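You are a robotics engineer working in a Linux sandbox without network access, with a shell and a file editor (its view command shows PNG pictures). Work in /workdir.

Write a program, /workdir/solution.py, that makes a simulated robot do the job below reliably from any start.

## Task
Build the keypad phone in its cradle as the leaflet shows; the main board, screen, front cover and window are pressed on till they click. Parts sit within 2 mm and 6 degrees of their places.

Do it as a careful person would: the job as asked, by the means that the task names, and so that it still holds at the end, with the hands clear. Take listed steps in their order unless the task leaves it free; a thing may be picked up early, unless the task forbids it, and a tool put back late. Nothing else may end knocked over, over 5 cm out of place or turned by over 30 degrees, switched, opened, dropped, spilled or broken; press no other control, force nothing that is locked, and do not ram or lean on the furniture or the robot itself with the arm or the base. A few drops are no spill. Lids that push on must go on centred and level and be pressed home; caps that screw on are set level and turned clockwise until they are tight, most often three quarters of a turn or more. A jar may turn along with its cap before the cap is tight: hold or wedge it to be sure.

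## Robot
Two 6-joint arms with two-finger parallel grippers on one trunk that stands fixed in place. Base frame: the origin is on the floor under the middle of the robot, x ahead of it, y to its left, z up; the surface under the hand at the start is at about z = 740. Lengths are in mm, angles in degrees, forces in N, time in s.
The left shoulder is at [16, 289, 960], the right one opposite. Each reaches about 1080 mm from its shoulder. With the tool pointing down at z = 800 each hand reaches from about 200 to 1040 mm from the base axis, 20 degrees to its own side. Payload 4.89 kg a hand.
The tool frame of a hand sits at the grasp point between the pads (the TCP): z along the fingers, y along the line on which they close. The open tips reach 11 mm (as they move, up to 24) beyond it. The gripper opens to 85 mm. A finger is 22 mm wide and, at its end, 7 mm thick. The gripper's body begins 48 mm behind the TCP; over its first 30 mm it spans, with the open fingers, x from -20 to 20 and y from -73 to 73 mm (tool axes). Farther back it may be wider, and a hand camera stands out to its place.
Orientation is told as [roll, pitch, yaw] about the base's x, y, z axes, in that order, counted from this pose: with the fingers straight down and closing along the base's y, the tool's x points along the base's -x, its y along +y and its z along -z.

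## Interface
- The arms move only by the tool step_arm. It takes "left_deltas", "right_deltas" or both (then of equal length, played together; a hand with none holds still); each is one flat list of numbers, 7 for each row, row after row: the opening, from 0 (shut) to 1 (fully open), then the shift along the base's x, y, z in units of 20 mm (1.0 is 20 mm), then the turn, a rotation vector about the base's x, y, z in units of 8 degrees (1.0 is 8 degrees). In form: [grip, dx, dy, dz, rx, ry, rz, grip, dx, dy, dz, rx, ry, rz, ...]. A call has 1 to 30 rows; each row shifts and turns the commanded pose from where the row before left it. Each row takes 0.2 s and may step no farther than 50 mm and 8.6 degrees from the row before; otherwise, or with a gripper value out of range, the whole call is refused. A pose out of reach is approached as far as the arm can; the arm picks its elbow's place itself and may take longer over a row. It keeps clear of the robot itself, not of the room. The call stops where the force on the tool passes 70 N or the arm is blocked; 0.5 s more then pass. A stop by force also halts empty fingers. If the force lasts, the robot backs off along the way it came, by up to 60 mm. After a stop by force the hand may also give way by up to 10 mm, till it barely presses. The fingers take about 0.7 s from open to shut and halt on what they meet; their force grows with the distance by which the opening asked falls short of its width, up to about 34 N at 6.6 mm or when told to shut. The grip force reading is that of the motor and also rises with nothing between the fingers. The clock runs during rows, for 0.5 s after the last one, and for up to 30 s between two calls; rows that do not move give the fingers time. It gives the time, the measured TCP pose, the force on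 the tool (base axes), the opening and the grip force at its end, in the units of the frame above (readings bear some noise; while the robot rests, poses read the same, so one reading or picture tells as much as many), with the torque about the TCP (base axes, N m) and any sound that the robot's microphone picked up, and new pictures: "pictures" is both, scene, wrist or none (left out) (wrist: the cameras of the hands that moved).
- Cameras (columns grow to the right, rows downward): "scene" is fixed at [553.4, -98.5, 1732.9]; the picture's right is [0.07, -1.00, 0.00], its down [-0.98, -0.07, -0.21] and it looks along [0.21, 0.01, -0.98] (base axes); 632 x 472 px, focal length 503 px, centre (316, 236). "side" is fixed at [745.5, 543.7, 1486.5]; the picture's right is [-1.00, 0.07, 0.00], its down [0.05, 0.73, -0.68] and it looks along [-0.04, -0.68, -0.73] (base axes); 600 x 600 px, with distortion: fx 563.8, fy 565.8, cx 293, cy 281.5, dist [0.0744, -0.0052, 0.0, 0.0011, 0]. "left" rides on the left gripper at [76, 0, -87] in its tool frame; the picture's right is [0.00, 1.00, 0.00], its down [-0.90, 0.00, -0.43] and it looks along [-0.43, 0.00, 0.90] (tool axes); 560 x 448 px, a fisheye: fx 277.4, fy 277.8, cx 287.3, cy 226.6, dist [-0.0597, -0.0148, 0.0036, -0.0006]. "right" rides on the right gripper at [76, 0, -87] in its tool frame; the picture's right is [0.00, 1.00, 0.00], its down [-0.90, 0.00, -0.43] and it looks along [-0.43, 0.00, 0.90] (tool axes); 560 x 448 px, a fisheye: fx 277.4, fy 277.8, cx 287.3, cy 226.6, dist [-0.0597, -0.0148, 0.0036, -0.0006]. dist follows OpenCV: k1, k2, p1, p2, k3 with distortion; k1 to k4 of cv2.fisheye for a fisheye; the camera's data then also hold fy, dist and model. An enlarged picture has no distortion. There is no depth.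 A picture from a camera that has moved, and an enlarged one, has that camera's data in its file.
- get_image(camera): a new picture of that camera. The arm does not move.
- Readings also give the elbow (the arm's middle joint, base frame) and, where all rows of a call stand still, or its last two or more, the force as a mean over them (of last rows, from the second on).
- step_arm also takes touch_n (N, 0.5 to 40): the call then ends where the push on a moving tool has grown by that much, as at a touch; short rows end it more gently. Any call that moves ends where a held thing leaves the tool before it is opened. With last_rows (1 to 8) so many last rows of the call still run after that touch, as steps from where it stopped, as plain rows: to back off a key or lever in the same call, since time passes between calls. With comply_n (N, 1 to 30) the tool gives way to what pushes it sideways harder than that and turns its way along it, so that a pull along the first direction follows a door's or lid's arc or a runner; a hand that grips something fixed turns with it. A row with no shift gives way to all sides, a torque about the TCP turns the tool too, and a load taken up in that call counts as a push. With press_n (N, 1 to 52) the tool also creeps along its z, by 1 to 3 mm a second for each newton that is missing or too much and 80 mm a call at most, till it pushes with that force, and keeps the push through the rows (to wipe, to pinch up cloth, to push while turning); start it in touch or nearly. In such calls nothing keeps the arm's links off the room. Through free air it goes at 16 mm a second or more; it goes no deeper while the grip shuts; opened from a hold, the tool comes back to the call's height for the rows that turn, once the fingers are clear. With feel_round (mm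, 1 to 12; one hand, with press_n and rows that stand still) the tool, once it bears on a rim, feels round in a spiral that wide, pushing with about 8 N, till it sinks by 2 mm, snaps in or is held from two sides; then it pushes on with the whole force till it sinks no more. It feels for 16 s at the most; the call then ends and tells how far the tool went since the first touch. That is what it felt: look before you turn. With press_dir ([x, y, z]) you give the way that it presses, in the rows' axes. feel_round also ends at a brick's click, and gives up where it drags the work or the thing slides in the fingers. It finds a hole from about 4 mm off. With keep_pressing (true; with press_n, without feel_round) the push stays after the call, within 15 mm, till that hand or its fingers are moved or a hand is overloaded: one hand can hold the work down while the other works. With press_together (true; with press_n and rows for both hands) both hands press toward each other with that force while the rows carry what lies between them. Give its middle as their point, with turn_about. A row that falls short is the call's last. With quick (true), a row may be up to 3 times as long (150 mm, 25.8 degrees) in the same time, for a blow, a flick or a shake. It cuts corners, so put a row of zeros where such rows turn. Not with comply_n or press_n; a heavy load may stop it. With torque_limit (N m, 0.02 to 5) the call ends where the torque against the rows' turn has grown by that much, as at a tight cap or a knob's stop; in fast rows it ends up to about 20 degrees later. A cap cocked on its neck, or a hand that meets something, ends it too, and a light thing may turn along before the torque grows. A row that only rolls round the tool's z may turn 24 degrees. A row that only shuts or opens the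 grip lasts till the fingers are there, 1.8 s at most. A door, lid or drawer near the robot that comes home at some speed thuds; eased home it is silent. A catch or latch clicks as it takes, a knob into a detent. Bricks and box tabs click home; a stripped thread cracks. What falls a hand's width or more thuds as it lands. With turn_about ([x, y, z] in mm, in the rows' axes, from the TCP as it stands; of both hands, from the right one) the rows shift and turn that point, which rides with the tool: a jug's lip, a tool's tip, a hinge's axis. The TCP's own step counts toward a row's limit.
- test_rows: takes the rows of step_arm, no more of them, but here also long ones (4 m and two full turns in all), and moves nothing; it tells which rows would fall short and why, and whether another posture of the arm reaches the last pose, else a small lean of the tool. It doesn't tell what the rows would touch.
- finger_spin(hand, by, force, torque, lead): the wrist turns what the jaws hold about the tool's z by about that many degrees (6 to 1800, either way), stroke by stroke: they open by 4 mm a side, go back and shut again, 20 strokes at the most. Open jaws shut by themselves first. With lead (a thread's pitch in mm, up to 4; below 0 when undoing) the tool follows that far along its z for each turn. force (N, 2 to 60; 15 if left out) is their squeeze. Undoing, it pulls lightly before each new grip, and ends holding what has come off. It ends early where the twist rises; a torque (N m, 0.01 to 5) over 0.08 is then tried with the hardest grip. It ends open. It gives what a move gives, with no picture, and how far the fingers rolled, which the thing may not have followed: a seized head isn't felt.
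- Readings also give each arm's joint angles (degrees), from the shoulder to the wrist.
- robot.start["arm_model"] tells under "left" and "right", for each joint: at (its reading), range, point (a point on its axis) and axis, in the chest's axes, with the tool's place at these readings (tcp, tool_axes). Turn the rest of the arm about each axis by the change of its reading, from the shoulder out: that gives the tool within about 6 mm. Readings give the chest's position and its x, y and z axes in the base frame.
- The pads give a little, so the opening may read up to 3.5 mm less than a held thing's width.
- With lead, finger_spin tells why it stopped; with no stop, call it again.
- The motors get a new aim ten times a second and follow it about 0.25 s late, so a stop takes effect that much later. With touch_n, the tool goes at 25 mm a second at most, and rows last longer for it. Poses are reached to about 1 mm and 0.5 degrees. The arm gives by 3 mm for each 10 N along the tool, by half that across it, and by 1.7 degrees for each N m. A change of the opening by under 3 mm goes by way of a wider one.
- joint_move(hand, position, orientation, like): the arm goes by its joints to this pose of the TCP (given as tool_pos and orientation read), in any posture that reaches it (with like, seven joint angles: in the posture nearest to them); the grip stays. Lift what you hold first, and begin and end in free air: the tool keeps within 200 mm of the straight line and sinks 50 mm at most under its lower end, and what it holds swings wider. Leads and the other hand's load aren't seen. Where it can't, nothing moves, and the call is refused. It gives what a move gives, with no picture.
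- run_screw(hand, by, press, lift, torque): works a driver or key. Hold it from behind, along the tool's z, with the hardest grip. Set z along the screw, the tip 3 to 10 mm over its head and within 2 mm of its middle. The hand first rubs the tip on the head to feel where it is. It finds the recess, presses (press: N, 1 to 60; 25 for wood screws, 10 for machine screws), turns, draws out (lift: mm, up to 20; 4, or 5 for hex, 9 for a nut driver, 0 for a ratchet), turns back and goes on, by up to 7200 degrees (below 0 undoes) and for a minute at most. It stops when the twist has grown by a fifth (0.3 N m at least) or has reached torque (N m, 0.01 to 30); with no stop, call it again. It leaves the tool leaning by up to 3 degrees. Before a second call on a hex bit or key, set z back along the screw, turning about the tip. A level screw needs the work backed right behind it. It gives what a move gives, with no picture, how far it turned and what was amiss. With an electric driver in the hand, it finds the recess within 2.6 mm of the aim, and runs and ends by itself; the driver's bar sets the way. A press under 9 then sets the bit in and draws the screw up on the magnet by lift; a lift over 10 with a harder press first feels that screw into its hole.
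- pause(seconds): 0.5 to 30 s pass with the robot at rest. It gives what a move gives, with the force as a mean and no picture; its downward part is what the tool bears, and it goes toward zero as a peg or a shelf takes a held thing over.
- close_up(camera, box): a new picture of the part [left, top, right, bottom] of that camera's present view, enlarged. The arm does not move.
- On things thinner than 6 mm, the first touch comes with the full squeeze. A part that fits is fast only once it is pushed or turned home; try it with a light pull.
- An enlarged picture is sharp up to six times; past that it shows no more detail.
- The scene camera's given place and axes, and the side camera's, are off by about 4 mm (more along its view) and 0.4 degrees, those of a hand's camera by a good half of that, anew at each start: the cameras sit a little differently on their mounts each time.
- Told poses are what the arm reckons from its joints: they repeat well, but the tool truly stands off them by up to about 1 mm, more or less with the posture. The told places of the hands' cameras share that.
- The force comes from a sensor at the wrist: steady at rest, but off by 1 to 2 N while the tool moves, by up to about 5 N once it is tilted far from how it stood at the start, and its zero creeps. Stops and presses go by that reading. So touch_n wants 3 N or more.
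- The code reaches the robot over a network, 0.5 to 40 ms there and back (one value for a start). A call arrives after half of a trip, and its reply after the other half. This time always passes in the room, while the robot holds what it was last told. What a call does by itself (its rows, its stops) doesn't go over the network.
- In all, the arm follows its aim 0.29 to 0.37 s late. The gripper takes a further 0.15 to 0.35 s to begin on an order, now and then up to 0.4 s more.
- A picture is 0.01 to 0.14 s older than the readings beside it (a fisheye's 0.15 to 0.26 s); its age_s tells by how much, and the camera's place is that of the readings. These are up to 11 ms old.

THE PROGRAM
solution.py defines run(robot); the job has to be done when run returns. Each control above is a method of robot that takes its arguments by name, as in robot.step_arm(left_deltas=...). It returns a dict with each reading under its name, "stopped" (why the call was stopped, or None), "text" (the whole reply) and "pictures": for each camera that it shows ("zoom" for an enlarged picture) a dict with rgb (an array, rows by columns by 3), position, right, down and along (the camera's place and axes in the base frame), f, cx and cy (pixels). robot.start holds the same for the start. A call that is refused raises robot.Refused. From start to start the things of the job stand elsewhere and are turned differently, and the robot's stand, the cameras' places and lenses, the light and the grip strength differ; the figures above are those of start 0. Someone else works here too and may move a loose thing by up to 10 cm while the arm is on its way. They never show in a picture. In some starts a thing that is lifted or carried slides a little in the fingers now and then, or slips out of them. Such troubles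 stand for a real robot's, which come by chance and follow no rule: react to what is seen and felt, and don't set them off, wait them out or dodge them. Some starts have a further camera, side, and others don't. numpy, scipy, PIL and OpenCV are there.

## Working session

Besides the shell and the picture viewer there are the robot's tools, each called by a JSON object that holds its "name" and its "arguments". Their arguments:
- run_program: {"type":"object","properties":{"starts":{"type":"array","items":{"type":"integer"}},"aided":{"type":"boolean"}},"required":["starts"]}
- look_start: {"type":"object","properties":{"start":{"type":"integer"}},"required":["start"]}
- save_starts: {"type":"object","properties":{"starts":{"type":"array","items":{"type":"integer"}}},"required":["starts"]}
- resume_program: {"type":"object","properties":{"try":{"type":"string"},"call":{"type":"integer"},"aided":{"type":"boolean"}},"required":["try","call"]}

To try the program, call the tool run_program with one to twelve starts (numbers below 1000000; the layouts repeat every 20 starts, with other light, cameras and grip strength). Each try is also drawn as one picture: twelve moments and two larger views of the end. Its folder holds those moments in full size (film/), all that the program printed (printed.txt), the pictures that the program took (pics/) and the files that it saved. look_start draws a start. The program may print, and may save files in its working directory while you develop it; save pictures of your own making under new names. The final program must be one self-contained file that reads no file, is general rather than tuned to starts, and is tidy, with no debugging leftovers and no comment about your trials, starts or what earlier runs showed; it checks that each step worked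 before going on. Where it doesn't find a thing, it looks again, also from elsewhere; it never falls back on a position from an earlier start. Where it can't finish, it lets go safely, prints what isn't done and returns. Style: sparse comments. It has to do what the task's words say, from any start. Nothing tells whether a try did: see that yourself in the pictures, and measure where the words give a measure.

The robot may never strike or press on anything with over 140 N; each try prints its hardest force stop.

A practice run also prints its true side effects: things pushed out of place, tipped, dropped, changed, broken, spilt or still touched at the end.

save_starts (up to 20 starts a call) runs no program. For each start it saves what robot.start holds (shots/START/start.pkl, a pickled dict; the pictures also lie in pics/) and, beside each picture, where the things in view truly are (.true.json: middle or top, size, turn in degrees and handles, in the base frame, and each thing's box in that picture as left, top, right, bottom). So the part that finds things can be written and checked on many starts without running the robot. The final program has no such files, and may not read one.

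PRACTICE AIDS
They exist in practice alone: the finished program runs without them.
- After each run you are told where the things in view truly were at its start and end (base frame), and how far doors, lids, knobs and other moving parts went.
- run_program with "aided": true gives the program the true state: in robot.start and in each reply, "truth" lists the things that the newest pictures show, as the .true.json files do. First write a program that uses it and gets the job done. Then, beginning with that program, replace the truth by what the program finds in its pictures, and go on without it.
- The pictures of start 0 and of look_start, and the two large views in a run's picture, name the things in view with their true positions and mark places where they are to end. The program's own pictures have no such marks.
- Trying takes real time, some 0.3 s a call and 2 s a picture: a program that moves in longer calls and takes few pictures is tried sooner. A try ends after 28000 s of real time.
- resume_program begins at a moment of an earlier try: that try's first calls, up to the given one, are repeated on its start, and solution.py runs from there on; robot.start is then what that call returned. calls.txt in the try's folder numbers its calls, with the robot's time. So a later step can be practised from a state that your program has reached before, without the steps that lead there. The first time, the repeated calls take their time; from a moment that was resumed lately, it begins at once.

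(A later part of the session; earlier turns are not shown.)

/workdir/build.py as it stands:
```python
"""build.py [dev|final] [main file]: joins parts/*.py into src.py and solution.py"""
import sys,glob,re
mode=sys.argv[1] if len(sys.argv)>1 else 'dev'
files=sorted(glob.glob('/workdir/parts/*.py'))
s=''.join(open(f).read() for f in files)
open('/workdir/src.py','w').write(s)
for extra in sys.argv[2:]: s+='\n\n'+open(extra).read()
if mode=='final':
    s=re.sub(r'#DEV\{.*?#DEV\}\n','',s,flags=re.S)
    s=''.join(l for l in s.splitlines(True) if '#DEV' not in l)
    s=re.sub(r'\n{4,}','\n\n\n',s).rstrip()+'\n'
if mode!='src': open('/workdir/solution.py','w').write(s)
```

View /workdir/v/a.png

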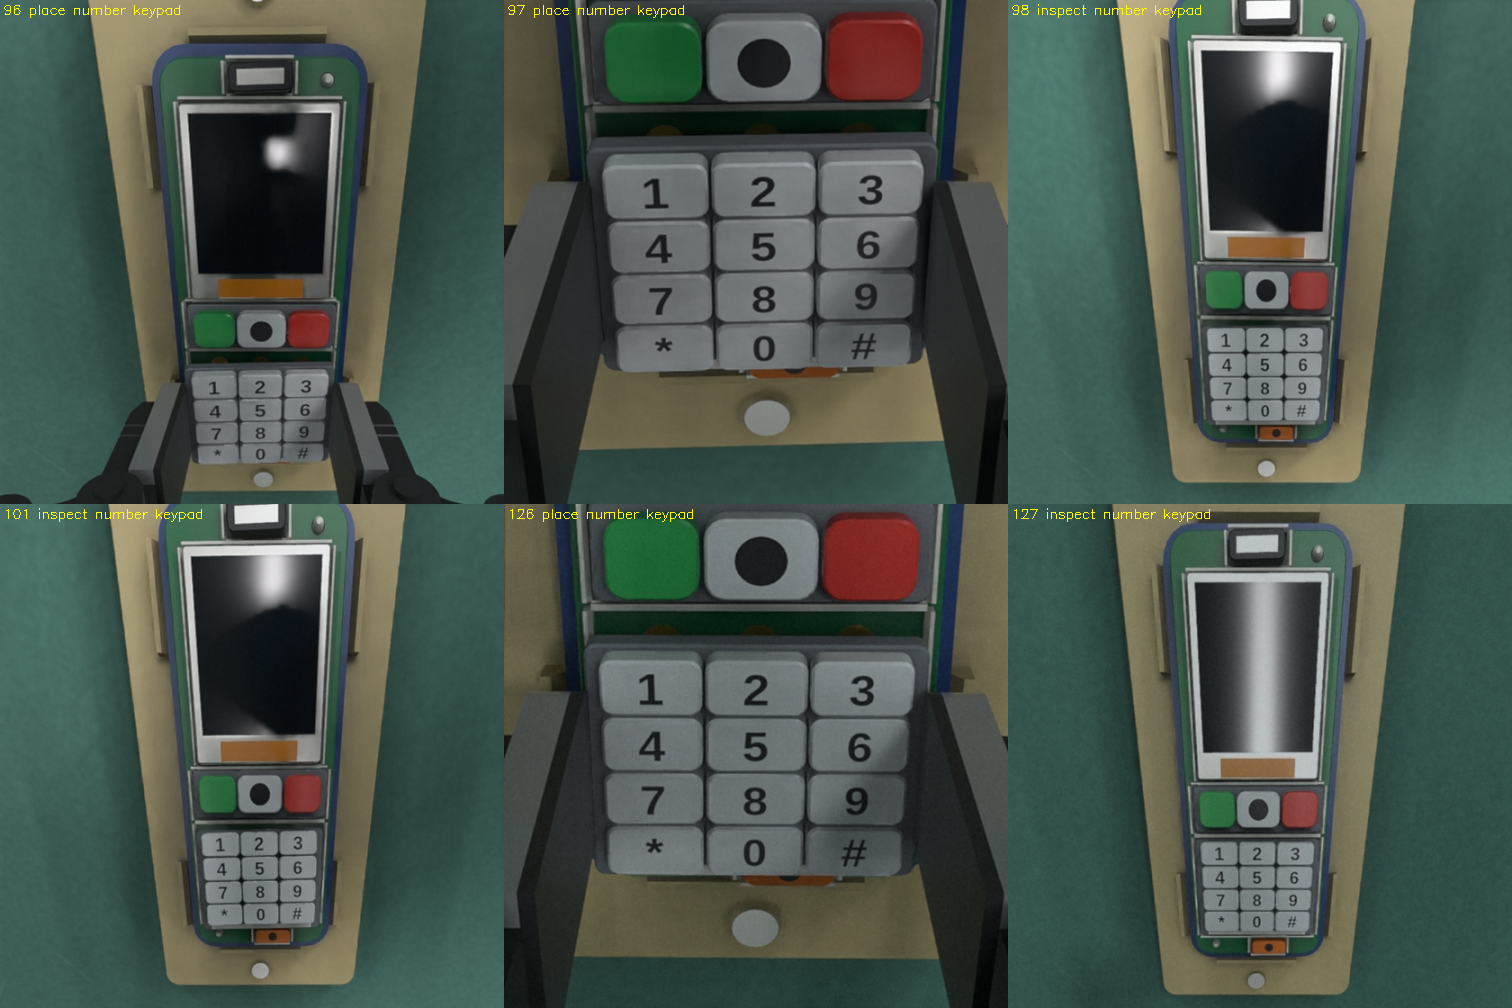

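```bash
cd /workdir && for s in 60 63 66; do grep -v -e '^      #' -e '\[picture' runs/057_start$s/log.txt | grep -A7 -B2 'TROUBLE stopped' | cut -c1-130; echo; done; python3 build.py final; python3 -c "import solution"; awk 'length>120' solution.py; wc solution.py; python3 -m pyflakes solution.py; grep -n -e DEV -e pickle -e 'open(' solution.py; sed -n 1,110p solution.py
```

```text
  grip [90.    0.    5.08  0.18  9.    0.    0.  ] costs [0.18 0.7  0.88 0.94] usual 0.18
  open fingers 0.83 [  0.3   -0.27 -24.39 -89.98   0.1    0.  ] 
TROUBLE stopped in row 8 (right hand): the held thing left the tool
  changes []
  seek microphone 0.89 [ 695.8    86.02  744.28 -108.91    0.     -0.  ] 2
PART microphone
  locate microphone 0.98 [695.68  85.16 744.71  71.8   -0.    -0.  ] moved [   0.84    0.17    0.42 -179.29] 
  felt -0.29 pose [ 695.76   85.14  744.42 -108.2     0.      0.  ]
  grip [90.    0.    5.08  0.1   9.    0.    0.  ] costs [0.   0.7  0.7  0.94] usual 0.0
  open fingers 0.96 [  0.02  -0.98 -24.29 -90.17   0.1   -0.3 ] 

  grip [ 0.  -3.  40.  -0.4  9.   0.   0. ] costs [0.  0.7 0.8 0.8] usual 0.0
  open fingers 0.91 [  -3.22   -0.08  -21.84 -179.86   -0.1     0.2 ] 
TROUBLE stopped in row 15 (right hand): the held thing left the tool
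  changes [array([689.81,  10.12, 761.32])]
  seek call keypad 0.92 [691.02  18.48 760.36 -90.09   0.     0.  ] 2
PART call keypad
  locate call keypad 0.9 [690.54  18.09 760.39 -90.12   0.    -0.  ] moved [ 0.4  -0.48  0.03 -0.03] 
  felt -0.04 pose [690.54  18.1  760.36 -90.12   0.    -0.  ]
  phone: main board 0.73 [ 0.24  0.45 -0.22]
  INSPECT call keypad 0.92 0.85 [-0.34  0.25  0.16]

  grip [ 0.   0.  50.   1.3  9.   0.   0. ] costs [0.   0.7  0.82 0.82] usual 0.0
  open fingers 0.96 [ -0.09   0.32 -21.88 179.88   0.1   -0.1 ] 
TROUBLE stopped in row 5 (left hand): the held thing left the tool
  changes [array([639.88,   9.32, 752.72])]
  seek back shell 0.78 [ 520.74  -10.65  740.19 -139.8    -0.37   -0.89] 3
PART back shell
  locate back shell 0.95 [ 521.19  -10.38  740.08 -140.03   -0.      0.  ] moved [-0.52  0.08 -0.11 -0.23] 
  felt 0.44 pose [ 521.19  -10.38  740.51 -140.03   -0.      0.  ]
  grip [ 0.   0.  50.   1.3  9.   0.   0. ] costs [0.   0.7  0.82 0.82] usual 0.0
  open fingers 0.96 [ -0.2    0.26 -21.88 179.99  -0.1    0.  ] 

 1380  8907 68993 solution.py
"""Builds the keypad phone in its cradle, guided by the hand cameras and by touch."""
from contextlib import suppress
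from dataclasses import dataclass
from functools import partial
from itertools import product
from operator import itemgetter
from typing import NamedTuple

import cv2
import numpy as np
from scipy.spatial.transform import Rotation

TABLE = 740.0
CAMERA = np.array([-76.0, 0.0, 87.0])  # in the hand frame: z up, y along the closing line

first = itemgetter(0)


# ---------------------------------------------------------------- geometry

def frame(x=0.0, y=0.0, z=0.0, yaw=0.0, pitch=0.0, roll=0.0):
    pose = np.eye(4)
    pose[:3, :3] = Rotation.from_euler('xyz', [roll, pitch, yaw], degrees=True).as_matrix()
    pose[:3, 3] = x, y, z
    return pose


def apply(pose, points):
    return np.asarray(points, float) @ pose[:3, :3].T + pose[:3, 3]


def between(a, b):
    return np.linalg.inv(a) @ b


def inside(pose, size, points):
    """Whether the points lie over or under a rectangle at this pose."""
    return (2 * np.abs(apply(np.linalg.inv(pose), points)[..., :2]) < size).all(-1)


def yaw_of(pose):
    return np.degrees(np.arctan2(pose[1, 0], pose[0, 0]))


def tilt_of(pose):
    return np.degrees(np.arccos(min(1.0, pose[2, 2])))


def level(pose):
    return frame(*pose[:3, 3], yaw_of(pose))


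def raised(pose, height):
    return frame(z=height) @ pose


def wrap(angle, period=360.0):
    return (angle + period / 2) % period - period / 2


def heading(pose, yaw, period):
    """Of the turns of a pose by whole periods, the one nearest to this yaw."""
    turn = yaw_of(pose) - yaw
    return pose @ frame(yaw=wrap(turn, period) - turn)


def tip_length(width):
    """How far the fingertips reach below the TCP at this opening."""
    return np.sqrt(57.2 ** 2 - (width / 2 - 5.5) ** 2) - 32.95


# An edge point is x, y, z, its outward normal, facing and contrast. Facing 1 counts only where
# the normal points to the camera, -1 where it points away. Contrast 1 is brighter inside.

def rect(x, y, z, length, width, radius=0.0, facing=0, contrast=0, sides='xXyY', step=None):
    step = step or np.clip(np.sqrt(length * width) / 9, 1.0, 4.0)
    points = []
    for side in sides:
        nx, ny = {'x': (-1, 0), 'X': (1, 0), 'y': (0, -1), 'Y': (0, 1)}[side]
        half = (width if nx else length) / 2 - max(radius, 0.4)
        count = max(1, round(2 * half / step))
        for t in ((np.arange(count) + 0.5) / count * 2 - 1) * half:
            points.append([nx * length / 2 + abs(ny) * t, ny * width / 2 + abs(nx) * t, nx, ny])
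    count = int(radius * 1.6 / step) if len(sides) == 4 else 0
    for angle in (np.arange(4 * count) + 0.5) * np.pi / 2 / max(count, 1):
        c, s = np.cos(angle), np.sin(angle)
        points.append([np.sign(c) * (length / 2 - radius) + radius * c,
                       np.sign(s) * (width / 2 - radius) + radius * s, c, s])
    return np.array([[x + u, y + v, z, nx, ny, facing, contrast] for u, v, nx, ny in points])


def disc(x, y, z, radius, count, facing=0, contrast=0):
    angles = np.arange(count) * 2 * np.pi / count
    return np.array([[x + radius * c, y + radius * s, z, c, s, facing, contrast]
                     for c, s in zip(np.cos(angles), np.sin(angles))])


def slab(x, y, z, length, width):
    """Points all over a level rectangle."""
    xs, ys = (np.linspace(-side / 2, side / 2, int(side / 2) + 2) for side in (length, width))
    return np.array([(x + u, y + v, z) for u in xs for v in ys])


def block(length, width, height, radius):
    return [rect(0, 0, height, length, width, radius), rect(0, 0, 0, length, width, radius, facing=1)]


# ---------------------------------------------------------------- the parts
THIRDS = (-1, 0, 1)
python3.13: No module named pyflakes
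```

{"name": "run_program", "arguments": {"starts": [70,71,72,73,74,75,76,77,78,79,80,81]}}

```text
start 70: the program crashed; ended at 1130 s after 512 calls; force stops 0; side effects: none; picture: runs/058_start70/film.png
truly, at the start (base frame, mm): back shell middle [561.0, 116.0, 745.0], turned -43.0 degrees; slim battery middle [789.0, 326.0, 754.0], turned -85.0 degrees; round loudspeaker middle [726.0, 359.0, 754.0], turned -85.0 degrees; vibration motor middle [729.0, 321.0, 754.0], turned -85.0 degrees; square camera middle [732.0, 281.0, 754.0], turned -85.0 degrees; torch lamp middle [676.0, 355.0, 754.0], turned -85.0 degrees; earpiece middle [679.0, 317.0, 753.0], turned -85.0 degrees; number keypad middle [689.0, -31.0, 754.0], turned -95.0 degrees; call keypad middle [758.0, -115.0, 754.0], turned -95.0 degrees; main board middle [616.0, 312.0, 752.0], turned -85.0 degrees; small screen middle [763.0, -45.0, 753.0], turned -95.0 degrees; front cover middle [575.0, -60.0, 749.0], turned 77.0 degrees; screen window middle [684.0, -99.0, 752.0], turned -95.0 degrees; fascia parts board middle [676.0, -66.0, 745.0], turned -95.0 degrees; small parts board middle [701.0, 319.0, 745.0], turned -85.0 degrees; button cap middle [588.0, 565.0, 756.0], turned -90.0 degrees
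truly, at the end (base frame, mm): back shell middle [561.0, 116.0, 745.0], turned -43.0 degrees; slim battery middle [789.0, 326.0, 754.0], turned -85.0 degrees; round loudspeaker middle [726.0, 359.0, 754.0], turned -85.0 degrees; vibration motor middle [729.0, 321.0, 754.0], turned -85.0 degrees; square camera middle [732.0, 281.0, 754.0], turned -85.0 degrees; torch lamp middle [676.0, 355.0, 754.0], turned -85.0 degrees; earpiece middle [679.0, 317.0, 753.0], turned -85.0 degrees; microphone middle [682.0, 277.0, 753.0], turned -85.0 degrees; number keypad middle [689.0, -31.0, 754.0], turned -95.0 degrees; call keypad middle [758.0, -115.0, 754.0], turned -95.0 degrees; main board middle [616.0, 312.0, 752.0], turned -85.0 degrees; small screen middle [763.0, -45.0, 753.0], turned -95.0 degrees; front cover middle [575.0, -60.0, 749.0], turned 77.0 degrees; screen window middle [684.0, -99.0, 752.0], turned -95.0 degrees; small parts board middle [701.0, 319.0, 745.0], turned -85.0 degrees; torch plate middle [730.0, 523.0, 753.0], turned -90.0 degrees
Trouble: the cradle is not to be seen.
Trouble: the cradle is not to be seen.
Trouble: the cradle is not to be seen.
Trouble: the cradle is not to be seen.
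Trouble: the cradle is not to be seen.
Trouble: the cradle is not to be seen.
Trouble: the cradle is not to be seen.
Trouble: the cradle is not to be seen.
Trouble: the cradle is not to be seen.
Traceback (most recent call last):
  File "solution.py", line 1375, in run
    job.build()
    ~~~~~~~~~^^
  File "solution.py", line 1348, in build
    self.assemble(ORDER)
    ~~~~~~~~~~~~~^^^^^^^
  File "solution.py", line 1355, in assemble
    self.persist(self.fit_in, part)
    ~~~~~~~~~~~~^^^^^^^^^^^^^^^^^^^
  File "solution.py", line 1332, in persist
    return step(thing)
  File "solution.py", line 1321, in fit_in
    self.fetch(part)
    ~~~~~~~~~~^^^^^^
  File "solution.py", line 1292, in fetch
    arm = max((arm for arm in self.arms if arm.cradle is not None), key=spare)
ValueError: max() iterable argument is empty

start 71: the program ran to its end; ended at 1254 s after 613 calls; force stops 0; side effects: none; picture: runs/058_start71/film.png
truly, at the start (base frame, mm): back shell middle [777.0, 119.0, 745.0], turned -89.0 degrees; slim battery middle [702.0, 326.0, 754.0], turned -74.0 degrees; round loudspeaker middle [634.0, 345.0, 754.0], turned -74.0 degrees; vibration motor middle [645.0, 309.0, 754.0], turned -74.0 degrees; square camera middle [656.0, 271.0, 754.0], turned -74.0 degrees; torch lamp middle [586.0, 331.0, 754.0], turned -74.0 degrees; earpiece middle [597.0, 295.0, 753.0], turned -74.0 degrees; microphone middle [608.0, 257.0, 753.0], turned -74.0 degrees; number keypad middle [670.0, -123.0, 754.0], turned -96.0 degrees; call keypad middle [737.0, -208.0, 754.0], turned -96.0 degrees; main board middle [536.0, 277.0, 752.0], turned -74.0 degrees; small screen middle [744.0, -139.0, 753.0], turned -96.0 degrees; front cover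 middle [552.0, -161.0, 749.0], turned -136.0 degrees; screen window middle [663.0, -191.0, 752.0], turned -96.0 degrees; small parts board middle [618.0, 301.0, 745.0], turned -74.0 degrees; fascia parts board middle [656.0, -158.0, 745.0], turned -96.0 degrees
truly, at the end (base frame, mm): back shell middle [690.0, 60.0, 757.0], turned -90.0 degrees; slim battery middle [691.0, 82.0, 756.0], turned -90.0 degrees; round loudspeaker middle [683.0, 41.0, 756.0], turned -89.0 degrees; vibration motor middle [704.0, 41.0, 756.0], turned -90.0 degrees; square camera middle [691.0, 22.0, 756.0], turned 89.0 degrees; torch lamp middle [690.0, 9.0, 756.0], turned -89.0 degrees; earpiece middle [690.0, 8.0, 762.0], turned -87.0 degrees; microphone middle [686.0, 112.0, 762.0], turned 90.0 degrees; number keypad middle [690.0, 92.0, 764.0], turned -90.0 degrees; call keypad middle [690.0, 67.0, 764.0], turned -90.0 degrees; main board middle [690.0, 60.0, 761.0], turned -90.0 degrees; small screen middle [690.0, 36.0, 762.0], turned -90.0 degrees; front cover middle [690.0, 60.0, 762.0], turned -90.0 degrees; screen window middle [690.0, 34.0, 767.0], turned -92.0 degrees; button cap middle [588.0, 515.0, 756.0], turned -90.0 degrees; charge display middle [655.0, 485.0, 754.0], turned -90.0 degrees
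Trouble: the back shell was not where it had been.
Trouble: stopped in row 6 (left hand): the held thing left the tool.
Trouble: the camera is not between the fingers.
Trouble: stopped in row 8 (left hand): the held thing left the tool.
The phone is built.

start 72: the program ran to its end; ended at 891 s after 470 calls; force stops 0; side effects: none; picture: runs/058_start72/film.png
truly, at the start (base frame, mm): back shell middle [885.0, 53.0, 745.0], turned -135.0 degrees; slim battery middle [780.0, 253.0, 754.0], turned -88.0 degrees; round loudspeaker middle [718.0, 288.0, 754.0], turned -88.0 degrees; vibration motor middle [720.0, 250.0, 754.0], turned -88.0 degrees; square camera middle [722.0, 210.0, 754.0], turned -88.0 degrees; torch lamp middle [668.0, 286.0, 754.0], turned -88.0 degrees; earpiece middle [670.0, 248.0, 753.0], turned -88.0 degrees; microphone middle [672.0, 208.0, 753.0], turned -88.0 degrees; number keypad middle [839.0, -106.0, 754.0], turned -83.0 degrees; call keypad middle [922.0, -175.0, 754.0], turned -83.0 degrees; main board middle [607.0, 245.0, 752.0], turned -88.0 degrees; small screen middle [914.0, -105.0, 753.0], turned -83.0 degrees; front cover middle [761.0, -151.0, 749.0], turned -83.0 degrees; screen window middle [847.0, -173.0, 752.0], turned -83.0 degrees; small parts board middle [692.0, 249.0, 745.0], turned -88.0 degrees; fascia parts board middle [833.0, -143.0, 745.0], turned -83.0 degrees
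truly, at the end (base frame, mm): back shell middle [790.0, 60.0, 757.0], turned -90.0 degrees; slim battery middle [790.0, 82.0, 756.0], turned -90.0 degrees; round loudspeaker middle [782.0, 41.0, 756.0], turned -91.0 degrees; vibration motor middle [803.0, 42.0, 756.0], turned -90.0 degrees; square camera middle [790.0, 21.0, 756.0], turned -90.0 degrees; torch lamp middle [790.0, 10.0, 756.0], turned -90.0 degrees; earpiece middle [790.0, 9.0, 762.0], turned -90.0 degrees; microphone middle [786.0, 112.0, 762.0], turned -90.0 degrees; number keypad middle [790.0, 92.0, 764.0], turned -90.0 degrees; call keypad middle [790.0, 68.0, 764.0], turned -90.0 degrees; main board middle [790.0, 60.0, 761.0], turned -90.0 degrees; small screen middle [790.0, 36.0, 762.0], turned -89.0 degrees; front cover middle [790.0, 60.0, 762.0], turned -90.0 degrees; screen window middle [790.0, 35.0, 767.0], turned -89.0 degrees; button cap middle [688.0, 515.0, 756.0], turned -90.0 degrees; charge display middle [755.0, 485.0, 754.0], turned -90.0 degrees
Trouble: the number keypad is not in its seat.
The phone is built.

start 73: the program ran to its end; ended at 930 s after 491 calls; force stops 0; side effects: none; picture: runs/058_start73/film.png
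truly, at the start (base frame, mm): back shell middle [615.0, 10.0, 745.0], turned -33.0 degrees; slim battery middle [810.0, 277.0, 754.0], turned -86.0 degrees; round loudspeaker middle [747.0, 310.0, 754.0], turned -86.0 degrees; vibration motor middle [750.0, 272.0, 754.0], turned -86.0 degrees; square camera middle [753.0, 232.0, 754.0], turned -86.0 degrees; torch lamp middle [697.0, 306.0, 754.0], turned -86.0 degrees; earpiece middle [700.0, 268.0, 753.0], turned -86.0 degrees; microphone middle [703.0, 228.0, 753.0], turned -86.0 degrees; number keypad middle [671.0, -130.0, 754.0], turned -73.0 degrees; call keypad middle [766.0, -183.0, 754.0], turned -73.0 degrees; main board middle [637.0, 263.0, 752.0], turned -86.0 degrees; small screen middle [745.0, -116.0, 753.0], turned -73.0 degrees; front cover middle [590.0, -217.0, 749.0], turned 172.0 degrees; screen window middle [692.0, -195.0, 752.0], turned -73.0 degrees; fascia parts board middle [672.0, -168.0, 745.0], turned -73.0 degrees; red scrap tray middle [780.0, -415.0, 750.0], turned -90.0 degrees
truly, at the end (base frame, mm): back shell middle [740.0, 60.0, 757.0], turned -90.0 degrees; slim battery middle [740.0, 82.0, 756.0], turned -91.0 degrees; round loudspeaker middle [732.0, 41.0, 756.0], turned -91.0 degrees; vibration motor middle [753.0, 41.0, 756.0], turned -90.0 degrees; square camera middle [740.0, 22.0, 756.0], turned -90.0 degrees; torch lamp middle [740.0, 10.0, 756.0], turned -90.0 degrees; earpiece middle [740.0, 8.0, 762.0], turned -90.0 degrees; microphone middle [737.0, 112.0, 762.0], turned -90.0 degrees; number keypad middle [740.0, 92.0, 764.0], turned -90.0 degrees; call keypad middle [740.0, 67.0, 764.0], turned -91.0 degrees; main board middle [740.0, 60.0, 761.0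], turned -91.0 degrees; small screen middle [740.0, 36.0, 762.0], turned -90.0 degrees; front cover middle [740.0, 60.0, 762.0], turned -90.0 degrees; screen window middle [740.0, 34.0, 767.0], turned -89.0 degrees; button cap middle [638.0, 515.0, 756.0], turned -90.0 degrees; charge display middle [705.0, 485.0, 754.0], turned -90.0 degrees
Trouble: the fingers missed the earpiece.
The phone is built.

start 74: the program ran to its end; ended at 868 s after 448 calls; force stops 0; side effects: none; picture: runs/058_start74/film.png
truly, at the start (base frame, mm): back shell middle [620.0, 37.0, 745.0], turned 90.0 degrees; slim battery middle [783.0, 351.0, 754.0], turned -60.0 degrees; round loudspeaker middle [712.0, 355.0, 754.0], turned -60.0 degrees; vibration motor middle [731.0, 322.0, 754.0], turned -60.0 degrees; square camera middle [751.0, 287.0, 754.0], turned -60.0 degrees; torch lamp middle [669.0, 330.0, 754.0], turned -60.0 degrees; earpiece middle [688.0, 297.0, 753.0], turned -60.0 degrees; microphone middle [707.0, 262.0, 753.0], turned -60.0 degrees; number keypad middle [751.0, -126.0, 754.0], turned -96.0 degrees; call keypad middle [817.0, -212.0, 754.0], turned -96.0 degrees; main board middle [633.0, 266.0, 752.0], turned -60.0 degrees; small screen middle [825.0, -142.0, 753.0], turned -96.0 degrees; front cover middle [662.0, -172.0, 749.0], turned 60.0 degrees; screen window middle [744.0, -194.0, 752.0], turned -96.0 degrees; small parts board middle [707.0, 308.0, 745.0], turned -60.0 degrees; fascia parts board middle [737.0, -161.0, 745.0], turned -96.0 degrees
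truly, at the end (base frame, mm): back shell middle [740.0, 60.0, 757.0], turned -90.0 degrees; slim battery middle [740.0, 82.0, 756.0], turned -90.0 degrees; round loudspeaker middle [733.0, 41.0, 756.0], turned -106.0 degrees; vibration motor middle [754.0, 41.0, 756.0], turned -90.0 degrees; square camera middle [740.0, 22.0, 756.0], turned -90.0 degrees; torch lamp middle [740.0, 10.0, 756.0], turned -90.0 degrees; earpiece middle [740.0, 8.0, 762.0], turned -90.0 degrees; microphone middle [736.0, 112.0, 762.0], turned -90.0 degrees; number keypad middle [740.0, 92.0, 764.0], turned -90.0 degrees; call keypad middle [740.0, 68.0, 764.0], turned -90.0 degrees; main board middle [740.0, 60.0, 761.0], turned -90.0 degrees; small screen middle [740.0, 36.0, 762.0], turned -90.0 degrees; front cover middle [740.0, 60.0, 762.0], turned -90.0 degrees; screen window middle [740.0, 35.0, 767.0], turned -91.0 degrees; button cap middle [638.0, 515.0, 756.0], turned -90.0 degrees; charge display middle [705.0, 485.0, 754.0], turned -90.0 degrees
The phone is built.

start 75: the program ran to its end; ended at 823 s after 424 calls; force stops 0; side effects: none; picture: runs/058_start75/film.png
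truly, at the start (base frame, mm): back shell middle [572.0, 61.0, 745.0], turned 44.0 degrees; slim battery middle [777.0, 229.0, 754.0], turned -107.0 degrees; round loudspeaker middle [731.0, 283.0, 754.0], turned -107.0 degrees; vibration motor middle [719.0, 246.0, 754.0], turned -107.0 degrees; square camera middle [708.0, 208.0, 754.0], turned -107.0 degrees; torch lamp middle [683.0, 297.0, 754.0], turned -107.0 degrees; earpiece middle [672.0, 261.0, 753.0], turned -107.0 degrees; microphone middle [660.0, 223.0, 753.0], turned -107.0 degrees; number keypad middle [646.0, -95.0, 754.0], turned -92.0 degrees; call keypad middle [718.0, -176.0, 754.0], turned -92.0 degrees; main board middle [611.0, 280.0, 752.0], turned -107.0 degrees; small screen middle [720.0, -106.0, 753.0], turned -92.0 degrees; front cover middle [562.0, -128.0, 749.0], turned -92.0 degrees; screen window middle [643.0, -163.0, 752.0], turned -92.0 degrees; small parts board middle [693.0, 255.0, 745.0], turned -107.0 degrees; fascia parts board middle [634.0, -131.0, 745.0], turned -92.0 degrees
truly, at the end (base frame, mm): back shell middle [691.0, 60.0, 757.0], turned -90.0 degrees; slim battery middle [691.0, 82.0, 756.0], turned -90.0 degrees; round loudspeaker middle [683.0, 41.0, 756.0], turned -90.0 degrees; vibration motor middle [703.0, 41.0, 756.0], turned -90.0 degrees; square camera middle [691.0, 22.0, 756.0], turned -90.0 degrees; torch lamp middle [690.0, 10.0, 756.0], turned -90.0 degrees; earpiece middle [690.0, 8.0, 762.0], turned -90.0 degrees; microphone middle [686.0, 112.0, 762.0], turned -89.0 degrees; number keypad middle [691.0, 92.0, 764.0], turned -90.0 degrees; call keypad middle [690.0, 68.0, 764.0], turned -90.0 degrees; main board middle [691.0, 60.0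, 761.0], turned -90.0 degrees; small screen middle [691.0, 36.0, 762.0], turned -90.0 degrees; front cover middle [691.0, 60.0, 762.0], turned -90.0 degrees; screen window middle [690.0, 34.0, 767.0], turned -89.0 degrees; button cap middle [588.0, 515.0, 756.0], turned -90.0 degrees; charge display middle [655.0, 485.0, 754.0], turned -90.0 degrees
The phone is built.

start 76: the program ran to its end; ended at 984 s after 501 calls; force stops 0; side effects: none; picture: runs/058_start76/film.png
truly, at the start (base frame, mm): back shell middle [610.0, 3.0, 745.0], turned -28.0 degrees; slim battery middle [849.0, 303.0, 754.0], turned -86.0 degrees; round loudspeaker middle [786.0, 336.0, 754.0], turned -86.0 degrees; vibration motor middle [789.0, 298.0, 754.0], turned -86.0 degrees; square camera middle [792.0, 258.0, 754.0], turned -86.0 degrees; torch lamp middle [736.0, 333.0, 754.0], turned -86.0 degrees; earpiece middle [739.0, 295.0, 753.0], turned -86.0 degrees; microphone middle [742.0, 255.0, 753.0], turned -86.0 degrees; number keypad middle [702.0, -124.0, 754.0], turned -82.0 degrees; call keypad middle [786.0, -192.0, 754.0], turned -82.0 degrees; main board middle [676.0, 290.0, 752.0], turned -86.0 degrees; small screen middle [777.0, -122.0, 753.0], turned -82.0 degrees; front cover middle [593.0, -188.0, 749.0], turned -69.0 degrees; screen window middle [711.0, -192.0, 752.0], turned -82.0 degrees; fascia parts board middle [696.0, -161.0, 745.0], turned -82.0 degrees; small parts board middle [761.0, 296.0, 745.0], turned -86.0 degrees
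truly, at the end (base frame, mm): back shell middle [740.0, 60.0, 757.0], turned -90.0 degrees; slim battery middle [741.0, 82.0, 756.0], turned -91.0 degrees; round loudspeaker middle [732.0, 41.0, 756.0], turned -91.0 degrees; vibration motor middle [753.0, 41.0, 756.0], turned -90.0 degrees; square camera middle [740.0, 22.0, 756.0], turned -89.0 degrees; torch lamp middle [740.0, 10.0, 756.0], turned -91.0 degrees; earpiece middle [741.0, 8.0, 762.0], turned -90.0 degrees; microphone middle [737.0, 112.0, 762.0], turned 90.0 degrees; number keypad middle [740.0, 92.0, 764.0], turned -90.0 degrees; call keypad middle [740.0, 67.0, 764.0], turned -90.0 degrees; main board middle [740.0, 60.0, 761.0], turned -90.0 degrees; small screen middle [740.0, 36.0, 762.0], turned -90.0 degrees; front cover middle [740.0, 60.0, 762.0], turned -90.0 degrees; screen window middle [740.0, 35.0, 767.0], turned -90.0 degrees; charge display middle [705.0, 485.0, 754.0], turned -90.0 degrees; charging board middle [705.0, 547.0, 758.0], turned -90.0 degrees
Trouble: the main board is not in its seat.
Trouble: stopped in row 5 (left hand): the held thing left the tool.
Trouble: the fingers missed the main board.
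The phone is built.

start 77: the program ran to its end; ended at 835 s after 436 calls; force stops 0; side effects: none; picture: runs/058_start77/film.png
truly, at the start (base frame, mm): back shell middle [915.0, 119.0, 745.0], turned 87.0 degrees; slim battery middle [760.0, 339.0, 754.0], turned -77.0 degrees; round loudspeaker middle [694.0, 363.0, 754.0], turned -77.0 degrees; vibration motor middle [702.0, 326.0, 754.0], turned -77.0 degrees; square camera middle [711.0, 287.0, 754.0], turned -77.0 degrees; torch lamp middle [645.0, 352.0, 754.0], turned -77.0 degrees; earpiece middle [653.0, 315.0, 753.0], turned -77.0 degrees; microphone middle [662.0, 276.0, 753.0], turned -77.0 degrees; number keypad middle [731.0, -91.0, 754.0], turned -110.0 degrees; call keypad middle [774.0, -190.0, 754.0], turned -110.0 degrees; main board middle [592.0, 301.0, 752.0], turned -77.0 degrees; small screen middle [798.0, -124.0, 753.0], turned -110.0 degrees; front cover middle [609.0, -109.0, 749.0], turned -4.0 degrees; screen window middle [707.0, -155.0, 752.0], turned -110.0 degrees; small parts board middle [675.0, 320.0, 745.0], turned -77.0 degrees; button cap middle [638.0, 565.0, 756.0], turned -90.0 degrees
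truly, at the end (base frame, mm): back shell middle [740.0, 110.0, 757.0], turned -90.0 degrees; slim battery middle [741.0, 132.0, 756.0], turned -90.0 degrees; round loudspeaker middle [733.0, 91.0, 756.0], turned -90.0 degrees; vibration motor middle [754.0, 91.0, 756.0], turned -90.0 degrees; square camera middle [740.0, 72.0, 756.0], turned -90.0 degrees; torch lamp middle [740.0, 60.0, 756.0], turned -90.0 degrees; earpiece middle [740.0, 58.0, 762.0], turned -90.0 degrees; microphone middle [737.0, 162.0, 762.0], turned -93.0 degrees; number keypad middle [741.0, 142.0, 764.0], turned -90.0 degrees; call keypad middle [741.0, 118.0, 764.0], turned -90.0 degrees; main board middle [740.0, 110.0, 761.0], turned -90.0 degrees; small screen middle [740.0, 86.0, 762.0], turned -90.0 degrees; front cover middle [740.0, 110.0, 762.0], turned -90.0 degrees; screen window middle [741.0, 85.0, 767.0], turned -88.0 degrees; button cap middle [638.0, 565.0, 756.0], turned -90.0 degrees; small parts board middle [675.0, 320.0, 745.0], turned -77.0 degrees
The phone is built.

start 78: the program ran to its end; ended at 826 s after 433 calls; force stops 0; side effects: none; picture: runs/058_start78/film.png
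truly, at the start (base frame, mm): back shell middle [661.0, 88.0, 745.0], turned 115.0 degrees; slim battery middle [848.0, 269.0, 754.0], turned -84.0 degrees; round loudspeaker middle [784.0, 300.0, 754.0], turned -84.0 degrees; vibration motor middle [788.0, 262.0, 754.0], turned -84.0 degrees; square camera middle [792.0, 222.0, 754.0], turned -84.0 degrees; torch lamp middle [734.0, 294.0, 754.0], turned -84.0 degrees; earpiece middle [738.0, 256.0, 753.0], turned -84.0 degrees; microphone middle [743.0, 217.0, 753.0], turned -84.0 degrees; number keypad middle [767.0, -192.0, 754.0], turned -101.0 degrees; call keypad middle [825.0, -283.0, 754.0], turned -101.0 degrees; main board middle [676.0, 249.0, 752.0], turned -84.0 degrees; small screen middle [839.0, -214.0, 753.0], turned -101.0 degrees; front cover middle [643.0, -204.0, 749.0], turned -54.0 degrees; screen window middle [753.0, -258.0, 752.0], turned -101.0 degrees; fascia parts board middle [750.0, -225.0, 745.0], turned -101.0 degrees; small parts board middle [760.0, 259.0, 745.0], turned -84.0 degrees
truly, at the end (base frame, mm): back shell middle [790.0, 10.0, 757.0], turned -90.0 degrees; slim battery middle [790.0, 32.0, 756.0], turned -90.0 degrees; round loudspeaker middle [782.0, -9.0, 756.0], turned -91.0 degrees; vibration motor middle [803.0, -9.0, 756.0], turned -90.0 degrees; square camera middle [790.0, -29.0, 756.0], turned -90.0 degrees; torch lamp middle [790.0, -41.0, 756.0], turned -90.0 degrees; earpiece middle [790.0, -42.0, 762.0], turned -90.0 degrees; microphone middle [786.0, 62.0, 762.0], turned -89.0 degrees; number keypad middle [790.0, 42.0, 764.0], turned -91.0 degrees; call keypad middle [790.0, 17.0, 764.0], turned -90.0 degrees; main board middle [790.0, 10.0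, 761.0], turned -90.0 degrees; small screen middle [790.0, -14.0, 762.0], turned -90.0 degrees; front cover middle [790.0, 10.0, 762.0], turned -90.0 degrees; screen window middle [790.0, -16.0, 767.0], turned -91.0 degrees; button cap middle [688.0, 465.0, 756.0], turned -90.0 degrees; charging board middle [755.0, 497.0, 758.0], turned -90.0 degrees
Trouble: stopped in row 10 (left hand): the held thing left the tool.
The phone is built.

start 79: the program ran to its end; ended at 889 s after 465 calls; force stops 0; side effects: none; picture: runs/058_start79/film.png
truly, at the start (base frame, mm): back shell middle [725.0, 157.0, 745.0], turned 174.0 degrees; slim battery middle [860.0, 303.0, 754.0], turned -97.0 degrees; round loudspeaker middle [805.0, 348.0, 754.0], turned -97.0 degrees; vibration motor middle [800.0, 311.0, 754.0], turned -97.0 degrees; square camera middle [795.0, 271.0, 754.0], turned -97.0 degrees; torch lamp middle [755.0, 354.0, 754.0], turned -97.0 degrees; earpiece middle [750.0, 317.0, 753.0], turned -97.0 degrees; microphone middle [746.0, 277.0, 753.0], turned -97.0 degrees; number keypad middle [802.0, -46.0, 754.0], turned -117.0 degrees; call keypad middle [833.0, -150.0, 754.0], turned -117.0 degrees; main board middle [688.0, 324.0, 752.0], turned -97.0 degrees; small screen middle [865.0, -88.0, 753.0], turned -117.0 degrees; front cover middle [712.0, -40.0, 749.0], turned -117.0 degrees; screen window middle [771.0, -107.0, 752.0], turned -117.0 degrees; small parts board middle [772.0, 314.0, 745.0], turned -97.0 degrees; button cap middle [738.0, 565.0, 756.0], turned -90.0 degrees
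truly, at the end (base frame, mm): back shell middle [840.0, 110.0, 757.0], turned -90.0 degrees; slim battery middle [840.0, 132.0, 756.0], turned -90.0 degrees; round loudspeaker middle [831.0, 91.0, 756.0], turned -90.0 degrees; vibration motor middle [853.0, 91.0, 756.0], turned -90.0 degrees; square camera middle [840.0, 72.0, 756.0], turned -90.0 degrees; torch lamp middle [840.0, 60.0, 756.0], turned -89.0 degrees; earpiece middle [840.0, 58.0, 762.0], turned -90.0 degrees; microphone middle [836.0, 162.0, 762.0], turned -91.0 degrees; number keypad middle [840.0, 142.0, 764.0], turned -90.0 degrees; call keypad middle [840.0, 117.0, 764.0], turned -90.0 degrees; main board middle [840.0, 110.0, 761.0], turned -90.0 degrees; small screen middle [840.0, 86.0, 762.0], turned -90.0 degrees; front cover middle [840.0, 110.0, 762.0], turned -90.0 degrees; screen window middle [840.0, 85.0, 767.0], turned -90.0 degrees; button cap middle [738.0, 565.0, 756.0], turned -90.0 degrees; small parts board middle [772.0, 314.0, 745.0], turned -97.0 degrees
The phone is built.

start 80: the program ran to its end; ended at 834 s after 451 calls; force stops 0; side effects: none; picture: runs/058_start80/film.png
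truly, at the start (base frame, mm): back shell middle [677.0, -52.0, 745.0], turned 163.0 degrees; slim battery middle [809.0, 106.0, 754.0], turned -114.0 degrees; round loudspeaker middle [770.0, 166.0, 754.0], turned -114.0 degrees; vibration motor middle [754.0, 131.0, 754.0], turned -114.0 degrees; square camera middle [738.0, 95.0, 754.0], turned -114.0 degrees; torch lamp middle [724.0, 186.0, 754.0], turned -114.0 degrees; earpiece middle [709.0, 152.0, 753.0], turned -114.0 degrees; microphone middle [692.0, 115.0, 753.0], turned -114.0 degrees; number keypad middle [775.0, -223.0, 754.0], turned -102.0 degrees; call keypad middle [833.0, -314.0, 754.0], turned -102.0 degrees; main board middle [651.0, 178.0, 752.0], turned -114.0 degrees; small screen middle [847.0, -246.0, 753.0], turned -102.0 degrees; front cover middle [645.0, -252.0, 749.0], turned 16.0 degrees; screen window middle [761.0, -289.0, 752.0], turned -102.0 degrees; fascia parts board middle [758.0, -256.0, 745.0], turned -102.0 degrees; small parts board middle [729.0, 143.0, 745.0], turned -114.0 degrees
truly, at the end (base frame, mm): back shell middle [790.0, -90.0, 757.0], turned -90.0 degrees; slim battery middle [790.0, -68.0, 756.0], turned -90.0 degrees; round loudspeaker middle [782.0, -108.0, 756.0], turned -91.0 degrees; vibration motor middle [803.0, -109.0, 756.0], turned -90.0 degrees; square camera middle [790.0, -128.0, 756.0], turned -90.0 degrees; torch lamp middle [790.0, -140.0, 756.0], turned -91.0 degrees; earpiece middle [790.0, -141.0, 762.0], turned -90.0 degrees; microphone middle [786.0, -38.0, 762.0], turned -90.0 degrees; number keypad middle [790.0, -58.0, 764.0], turned -90.0 degrees; call keypad middle [790.0, -82.0, 764.0], turned -90.0 degrees; main board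 middle [790.0, -90.0, 761.0], turned -90.0 degrees; small screen middle [790.0, -114.0, 762.0], turned -90.0 degrees; front cover middle [790.0, -90.0, 762.0], turned -90.0 degrees; screen window middle [790.0, -115.0, 767.0], turned -91.0 degrees; power bank lid middle [670.0, 590.0, 747.0], turned -90.0 degrees; button cap middle [688.0, 365.0, 756.0], turned -90.0 degrees
The phone is built.

start 81: the program ran to its end; ended at 908 s after 481 calls; force stops 0; side effects: none; picture: runs/058_start81/film.png
truly, at the start (base frame, mm): back shell middle [634.0, -55.0, 745.0], turned -14.0 degrees; slim battery middle [799.0, 78.0, 754.0], turned -97.0 degrees; round loudspeaker middle [745.0, 124.0, 754.0], turned -97.0 degrees; vibration motor middle [740.0, 86.0, 754.0], turned -97.0 degrees; square camera middle [735.0, 46.0, 754.0], turned -97.0 degrees; torch lamp middle [695.0, 130.0, 754.0], turned -97.0 degrees; earpiece middle [690.0, 92.0, 753.0], turned -97.0 degrees; microphone middle [685.0, 53.0, 753.0], turned -97.0 degrees; number keypad middle [845.0, -291.0, 754.0], turned -95.0 degrees; call keypad middle [912.0, -375.0, 754.0], turned -95.0 degrees; main board middle [628.0, 101.0, 752.0], turned -97.0 degrees; small screen middle [919.0, -306.0, 753.0], turned -95.0 degrees; front cover middle [730.0, -315.0, 749.0], turned -14.0 degrees; screen window middle [838.0, -358.0, 752.0], turned -95.0 degrees; charge display middle [705.0, 335.0, 754.0], turned -90.0 degrees; button cap middle [638.0, 365.0, 756.0], turned -90.0 degrees
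truly, at the end (base frame, mm): back shell middle [740.0, -90.0, 757.0], turned -90.0 degrees; slim battery middle [740.0, -68.0, 756.0], turned -90.0 degrees; round loudspeaker middle [733.0, -109.0, 756.0], turned -91.0 degrees; vibration motor middle [754.0, -109.0, 756.0], turned -90.0 degrees; square camera middle [741.0, -128.0, 756.0], turned -90.0 degrees; torch lamp middle [741.0, -140.0, 756.0], turned -90.0 degrees; earpiece middle [741.0, -141.0, 762.0], turned -90.0 degrees; microphone middle [737.0, -38.0, 762.0], turned 90.0 degrees; number keypad middle [740.0, -58.0, 764.0], turned -90.0 degrees; call keypad middle [741.0, -82.0, 764.0], turned -90.0 degrees; main board middle [740.0, -90.0, 761.0], turned -90.0 degrees; small screen middle [740.0, -114.0, 762.0], turned -90.0 degrees; front cover middle [740.0, -90.0, 762.0], turned -90.0 degrees; screen window middle [740.0, -115.0, 767.0], turned -90.0 degrees; power bank lid middle [620.0, 590.0, 747.0], turned -90.0 degrees; button cap middle [638.0, 365.0, 756.0], turned -90.0 degrees
The phone is built.
```

```bash
cd /workdir && ls runs/058_start70/pics | head -8; ls runs/058_start70/pics | wc -l; python3 - <<'EOF'
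import glob,cv2,numpy as np
fs=sorted(f for f in glob.glob('/workdir/runs/058_start70/pics/*.png') if 'zoom' in f)
ims=[cv2.resize(cv2.imread(f),(400,400)) for f in fs[:8]]
cv2.imwrite('/workdir/v/a.png',np.vstack([np.hstack(ims[:4]),np.hstack(ims[4:])]))
print(fs[:2])
EOF
cat runs/058_start70/pics/$(ls runs/058_start70/pics | grep 'zoom.*json' | head -1); head -12 runs/058_start70/calls.txt | cut -c1-150; cat t1.py | head -40
```

```text
000_left.json
000_left.png
000_right.json
000_right.png
000_scene.json
000_scene.png
000_side.json
000_side.png
470
['/workdir/runs/058_start70/pics/004_zoom.png', '/workdir/runs/058_start70/pics/006_zoom.png']
{"position": [464.6, 328.8, 1118.7], "right": [-0.0015, 1.0, -0.0008], "down": [0.9028, 0.0017, 0.4301], "along": [0.4301, -0.0002, -0.9028], "f": 443.6, "cx": 279.3, "cy": 410.1, "age_s": 0.22}1 3.5 s step_arm
2 5.5 s step_arm
3 5.5 s close_up
4 8.0 s step_arm
5 8.0 s close_up
6 10.9 s step_arm
7 10.9 s close_up
8 13.5 s step_arm
9 13.5 s close_up
10 17.2 s step_arm
11 20.5 s step_arm
12 20.5 s close_up
from off import *
def job_of(run,name):
    s=pickle.load(open(f'runs/{run}/states.pkl','rb'))[name]; P={p.name:p for p in ORDER+[CRADLE]}
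    j=Job.__new__(Job); j.places={P[k]:v for k,v in s['places'].items()}; j.homes={P[k]:v for k,v in s['homes'].items()}
    j.built=ORDER[:ORDER.index(P[name])]; j.phone=s['phone']; j.tried=[]; j.decoys=[]; 
    for p,v in j.places.items():
        if p not in (SHELL,COVER,CRADLE) and p not in j.homes: j.homes[p]=frame(*v[:2,3],751,yaw_of(v))
    for p in (SHELL,COVER): j.homes.pop(p,None)
    j.arms=[]
    for v in s['arms']:
        a=Arm.__new__(Arm); vars(a).update(v); j.arms.append(a)
    j.arm=j.arms[s['arm']]
    return j
src.log=lambda *a: print(*a)
def loc(run,i,part,last,tried=()):
    j=job_of(run,part.name); j.places[part]=last; j.arm=j.nearest_arm(last[:3,3]); j.tried=list(tried)
    v=sview(shots(run)[i]); t=time.time()
    s,p,f=j.match_small(v,part) if part.small else recognise(v,part,lambda f: j.match_large(v,f))
    print(run,i,part.name,round(s,2),six(p),'' if f is part else f.size,round(time.time()-t,1),'s')
    j.places[part]=p; t=time.time(); [j.choose_grip(f) for _ in range(2)]; print('   ',round(time.time()-t,2),'s')
if __name__=='__main__':
    loc('039_start41',24,SHELL,frame(698.9,-78.9,749.7,-65.5))
    loc('039_start2',24,SHELL,frame(594.1,-46.9,749.5,-76.6))
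    loc('039_start2',24,SHELL,frame(594.1,-46.9,749.5,-76.6,-4.2,15.5))
    loc('042_start12',134,BOARD,frame(736.6,103.6,745.6,-92.2,.6,17.9))
    loc('039_start41',85,TORCH,frame(741,-126.8,753.8,-90))
    loc('039_start2',122,LENS,frame(652.1,-77.6,747,172.7))
    loc('040_start7',3,SPEAKER,frame(689,25,743,-90))
    loc('042_start5',148,EARPIECE,frame(647.7,91,743.7,-155))
    loc('042_start5',151,EARPIECE,frame(540,-140,740,-97))
    loc('042_start10',82,TORCH,frame(698.9,75.1,750.6,-172))
    loc('042_start10',136,MIC,frame(682.7,189.6,744.9,-90))
    loc('042_start10',170,EARPIECE,frame(689.7,236.6,747.2,-135))
    loc('042_start2',88,TORCH,frame(636.5,-46.7,756.1,-94))
    loc('042_start10',208,NUMBER_KEYS,frame(682.2,.9,745.5,86.1))
    loc('043_start14',96,BOARD,frame(688.1,113.7,747.8,-90.2,-1,18.9))
    loc('043_start5',68,SPEAKER,frame(679.9,31.1,751.5,-90))
    loc('043_start2',69,MOTOR,frame(626.9,-82.4,754.7,-105.9))
    loc('043_start2',49,MOTOR,frame(619.74,183.89,751.36,70.88))
```

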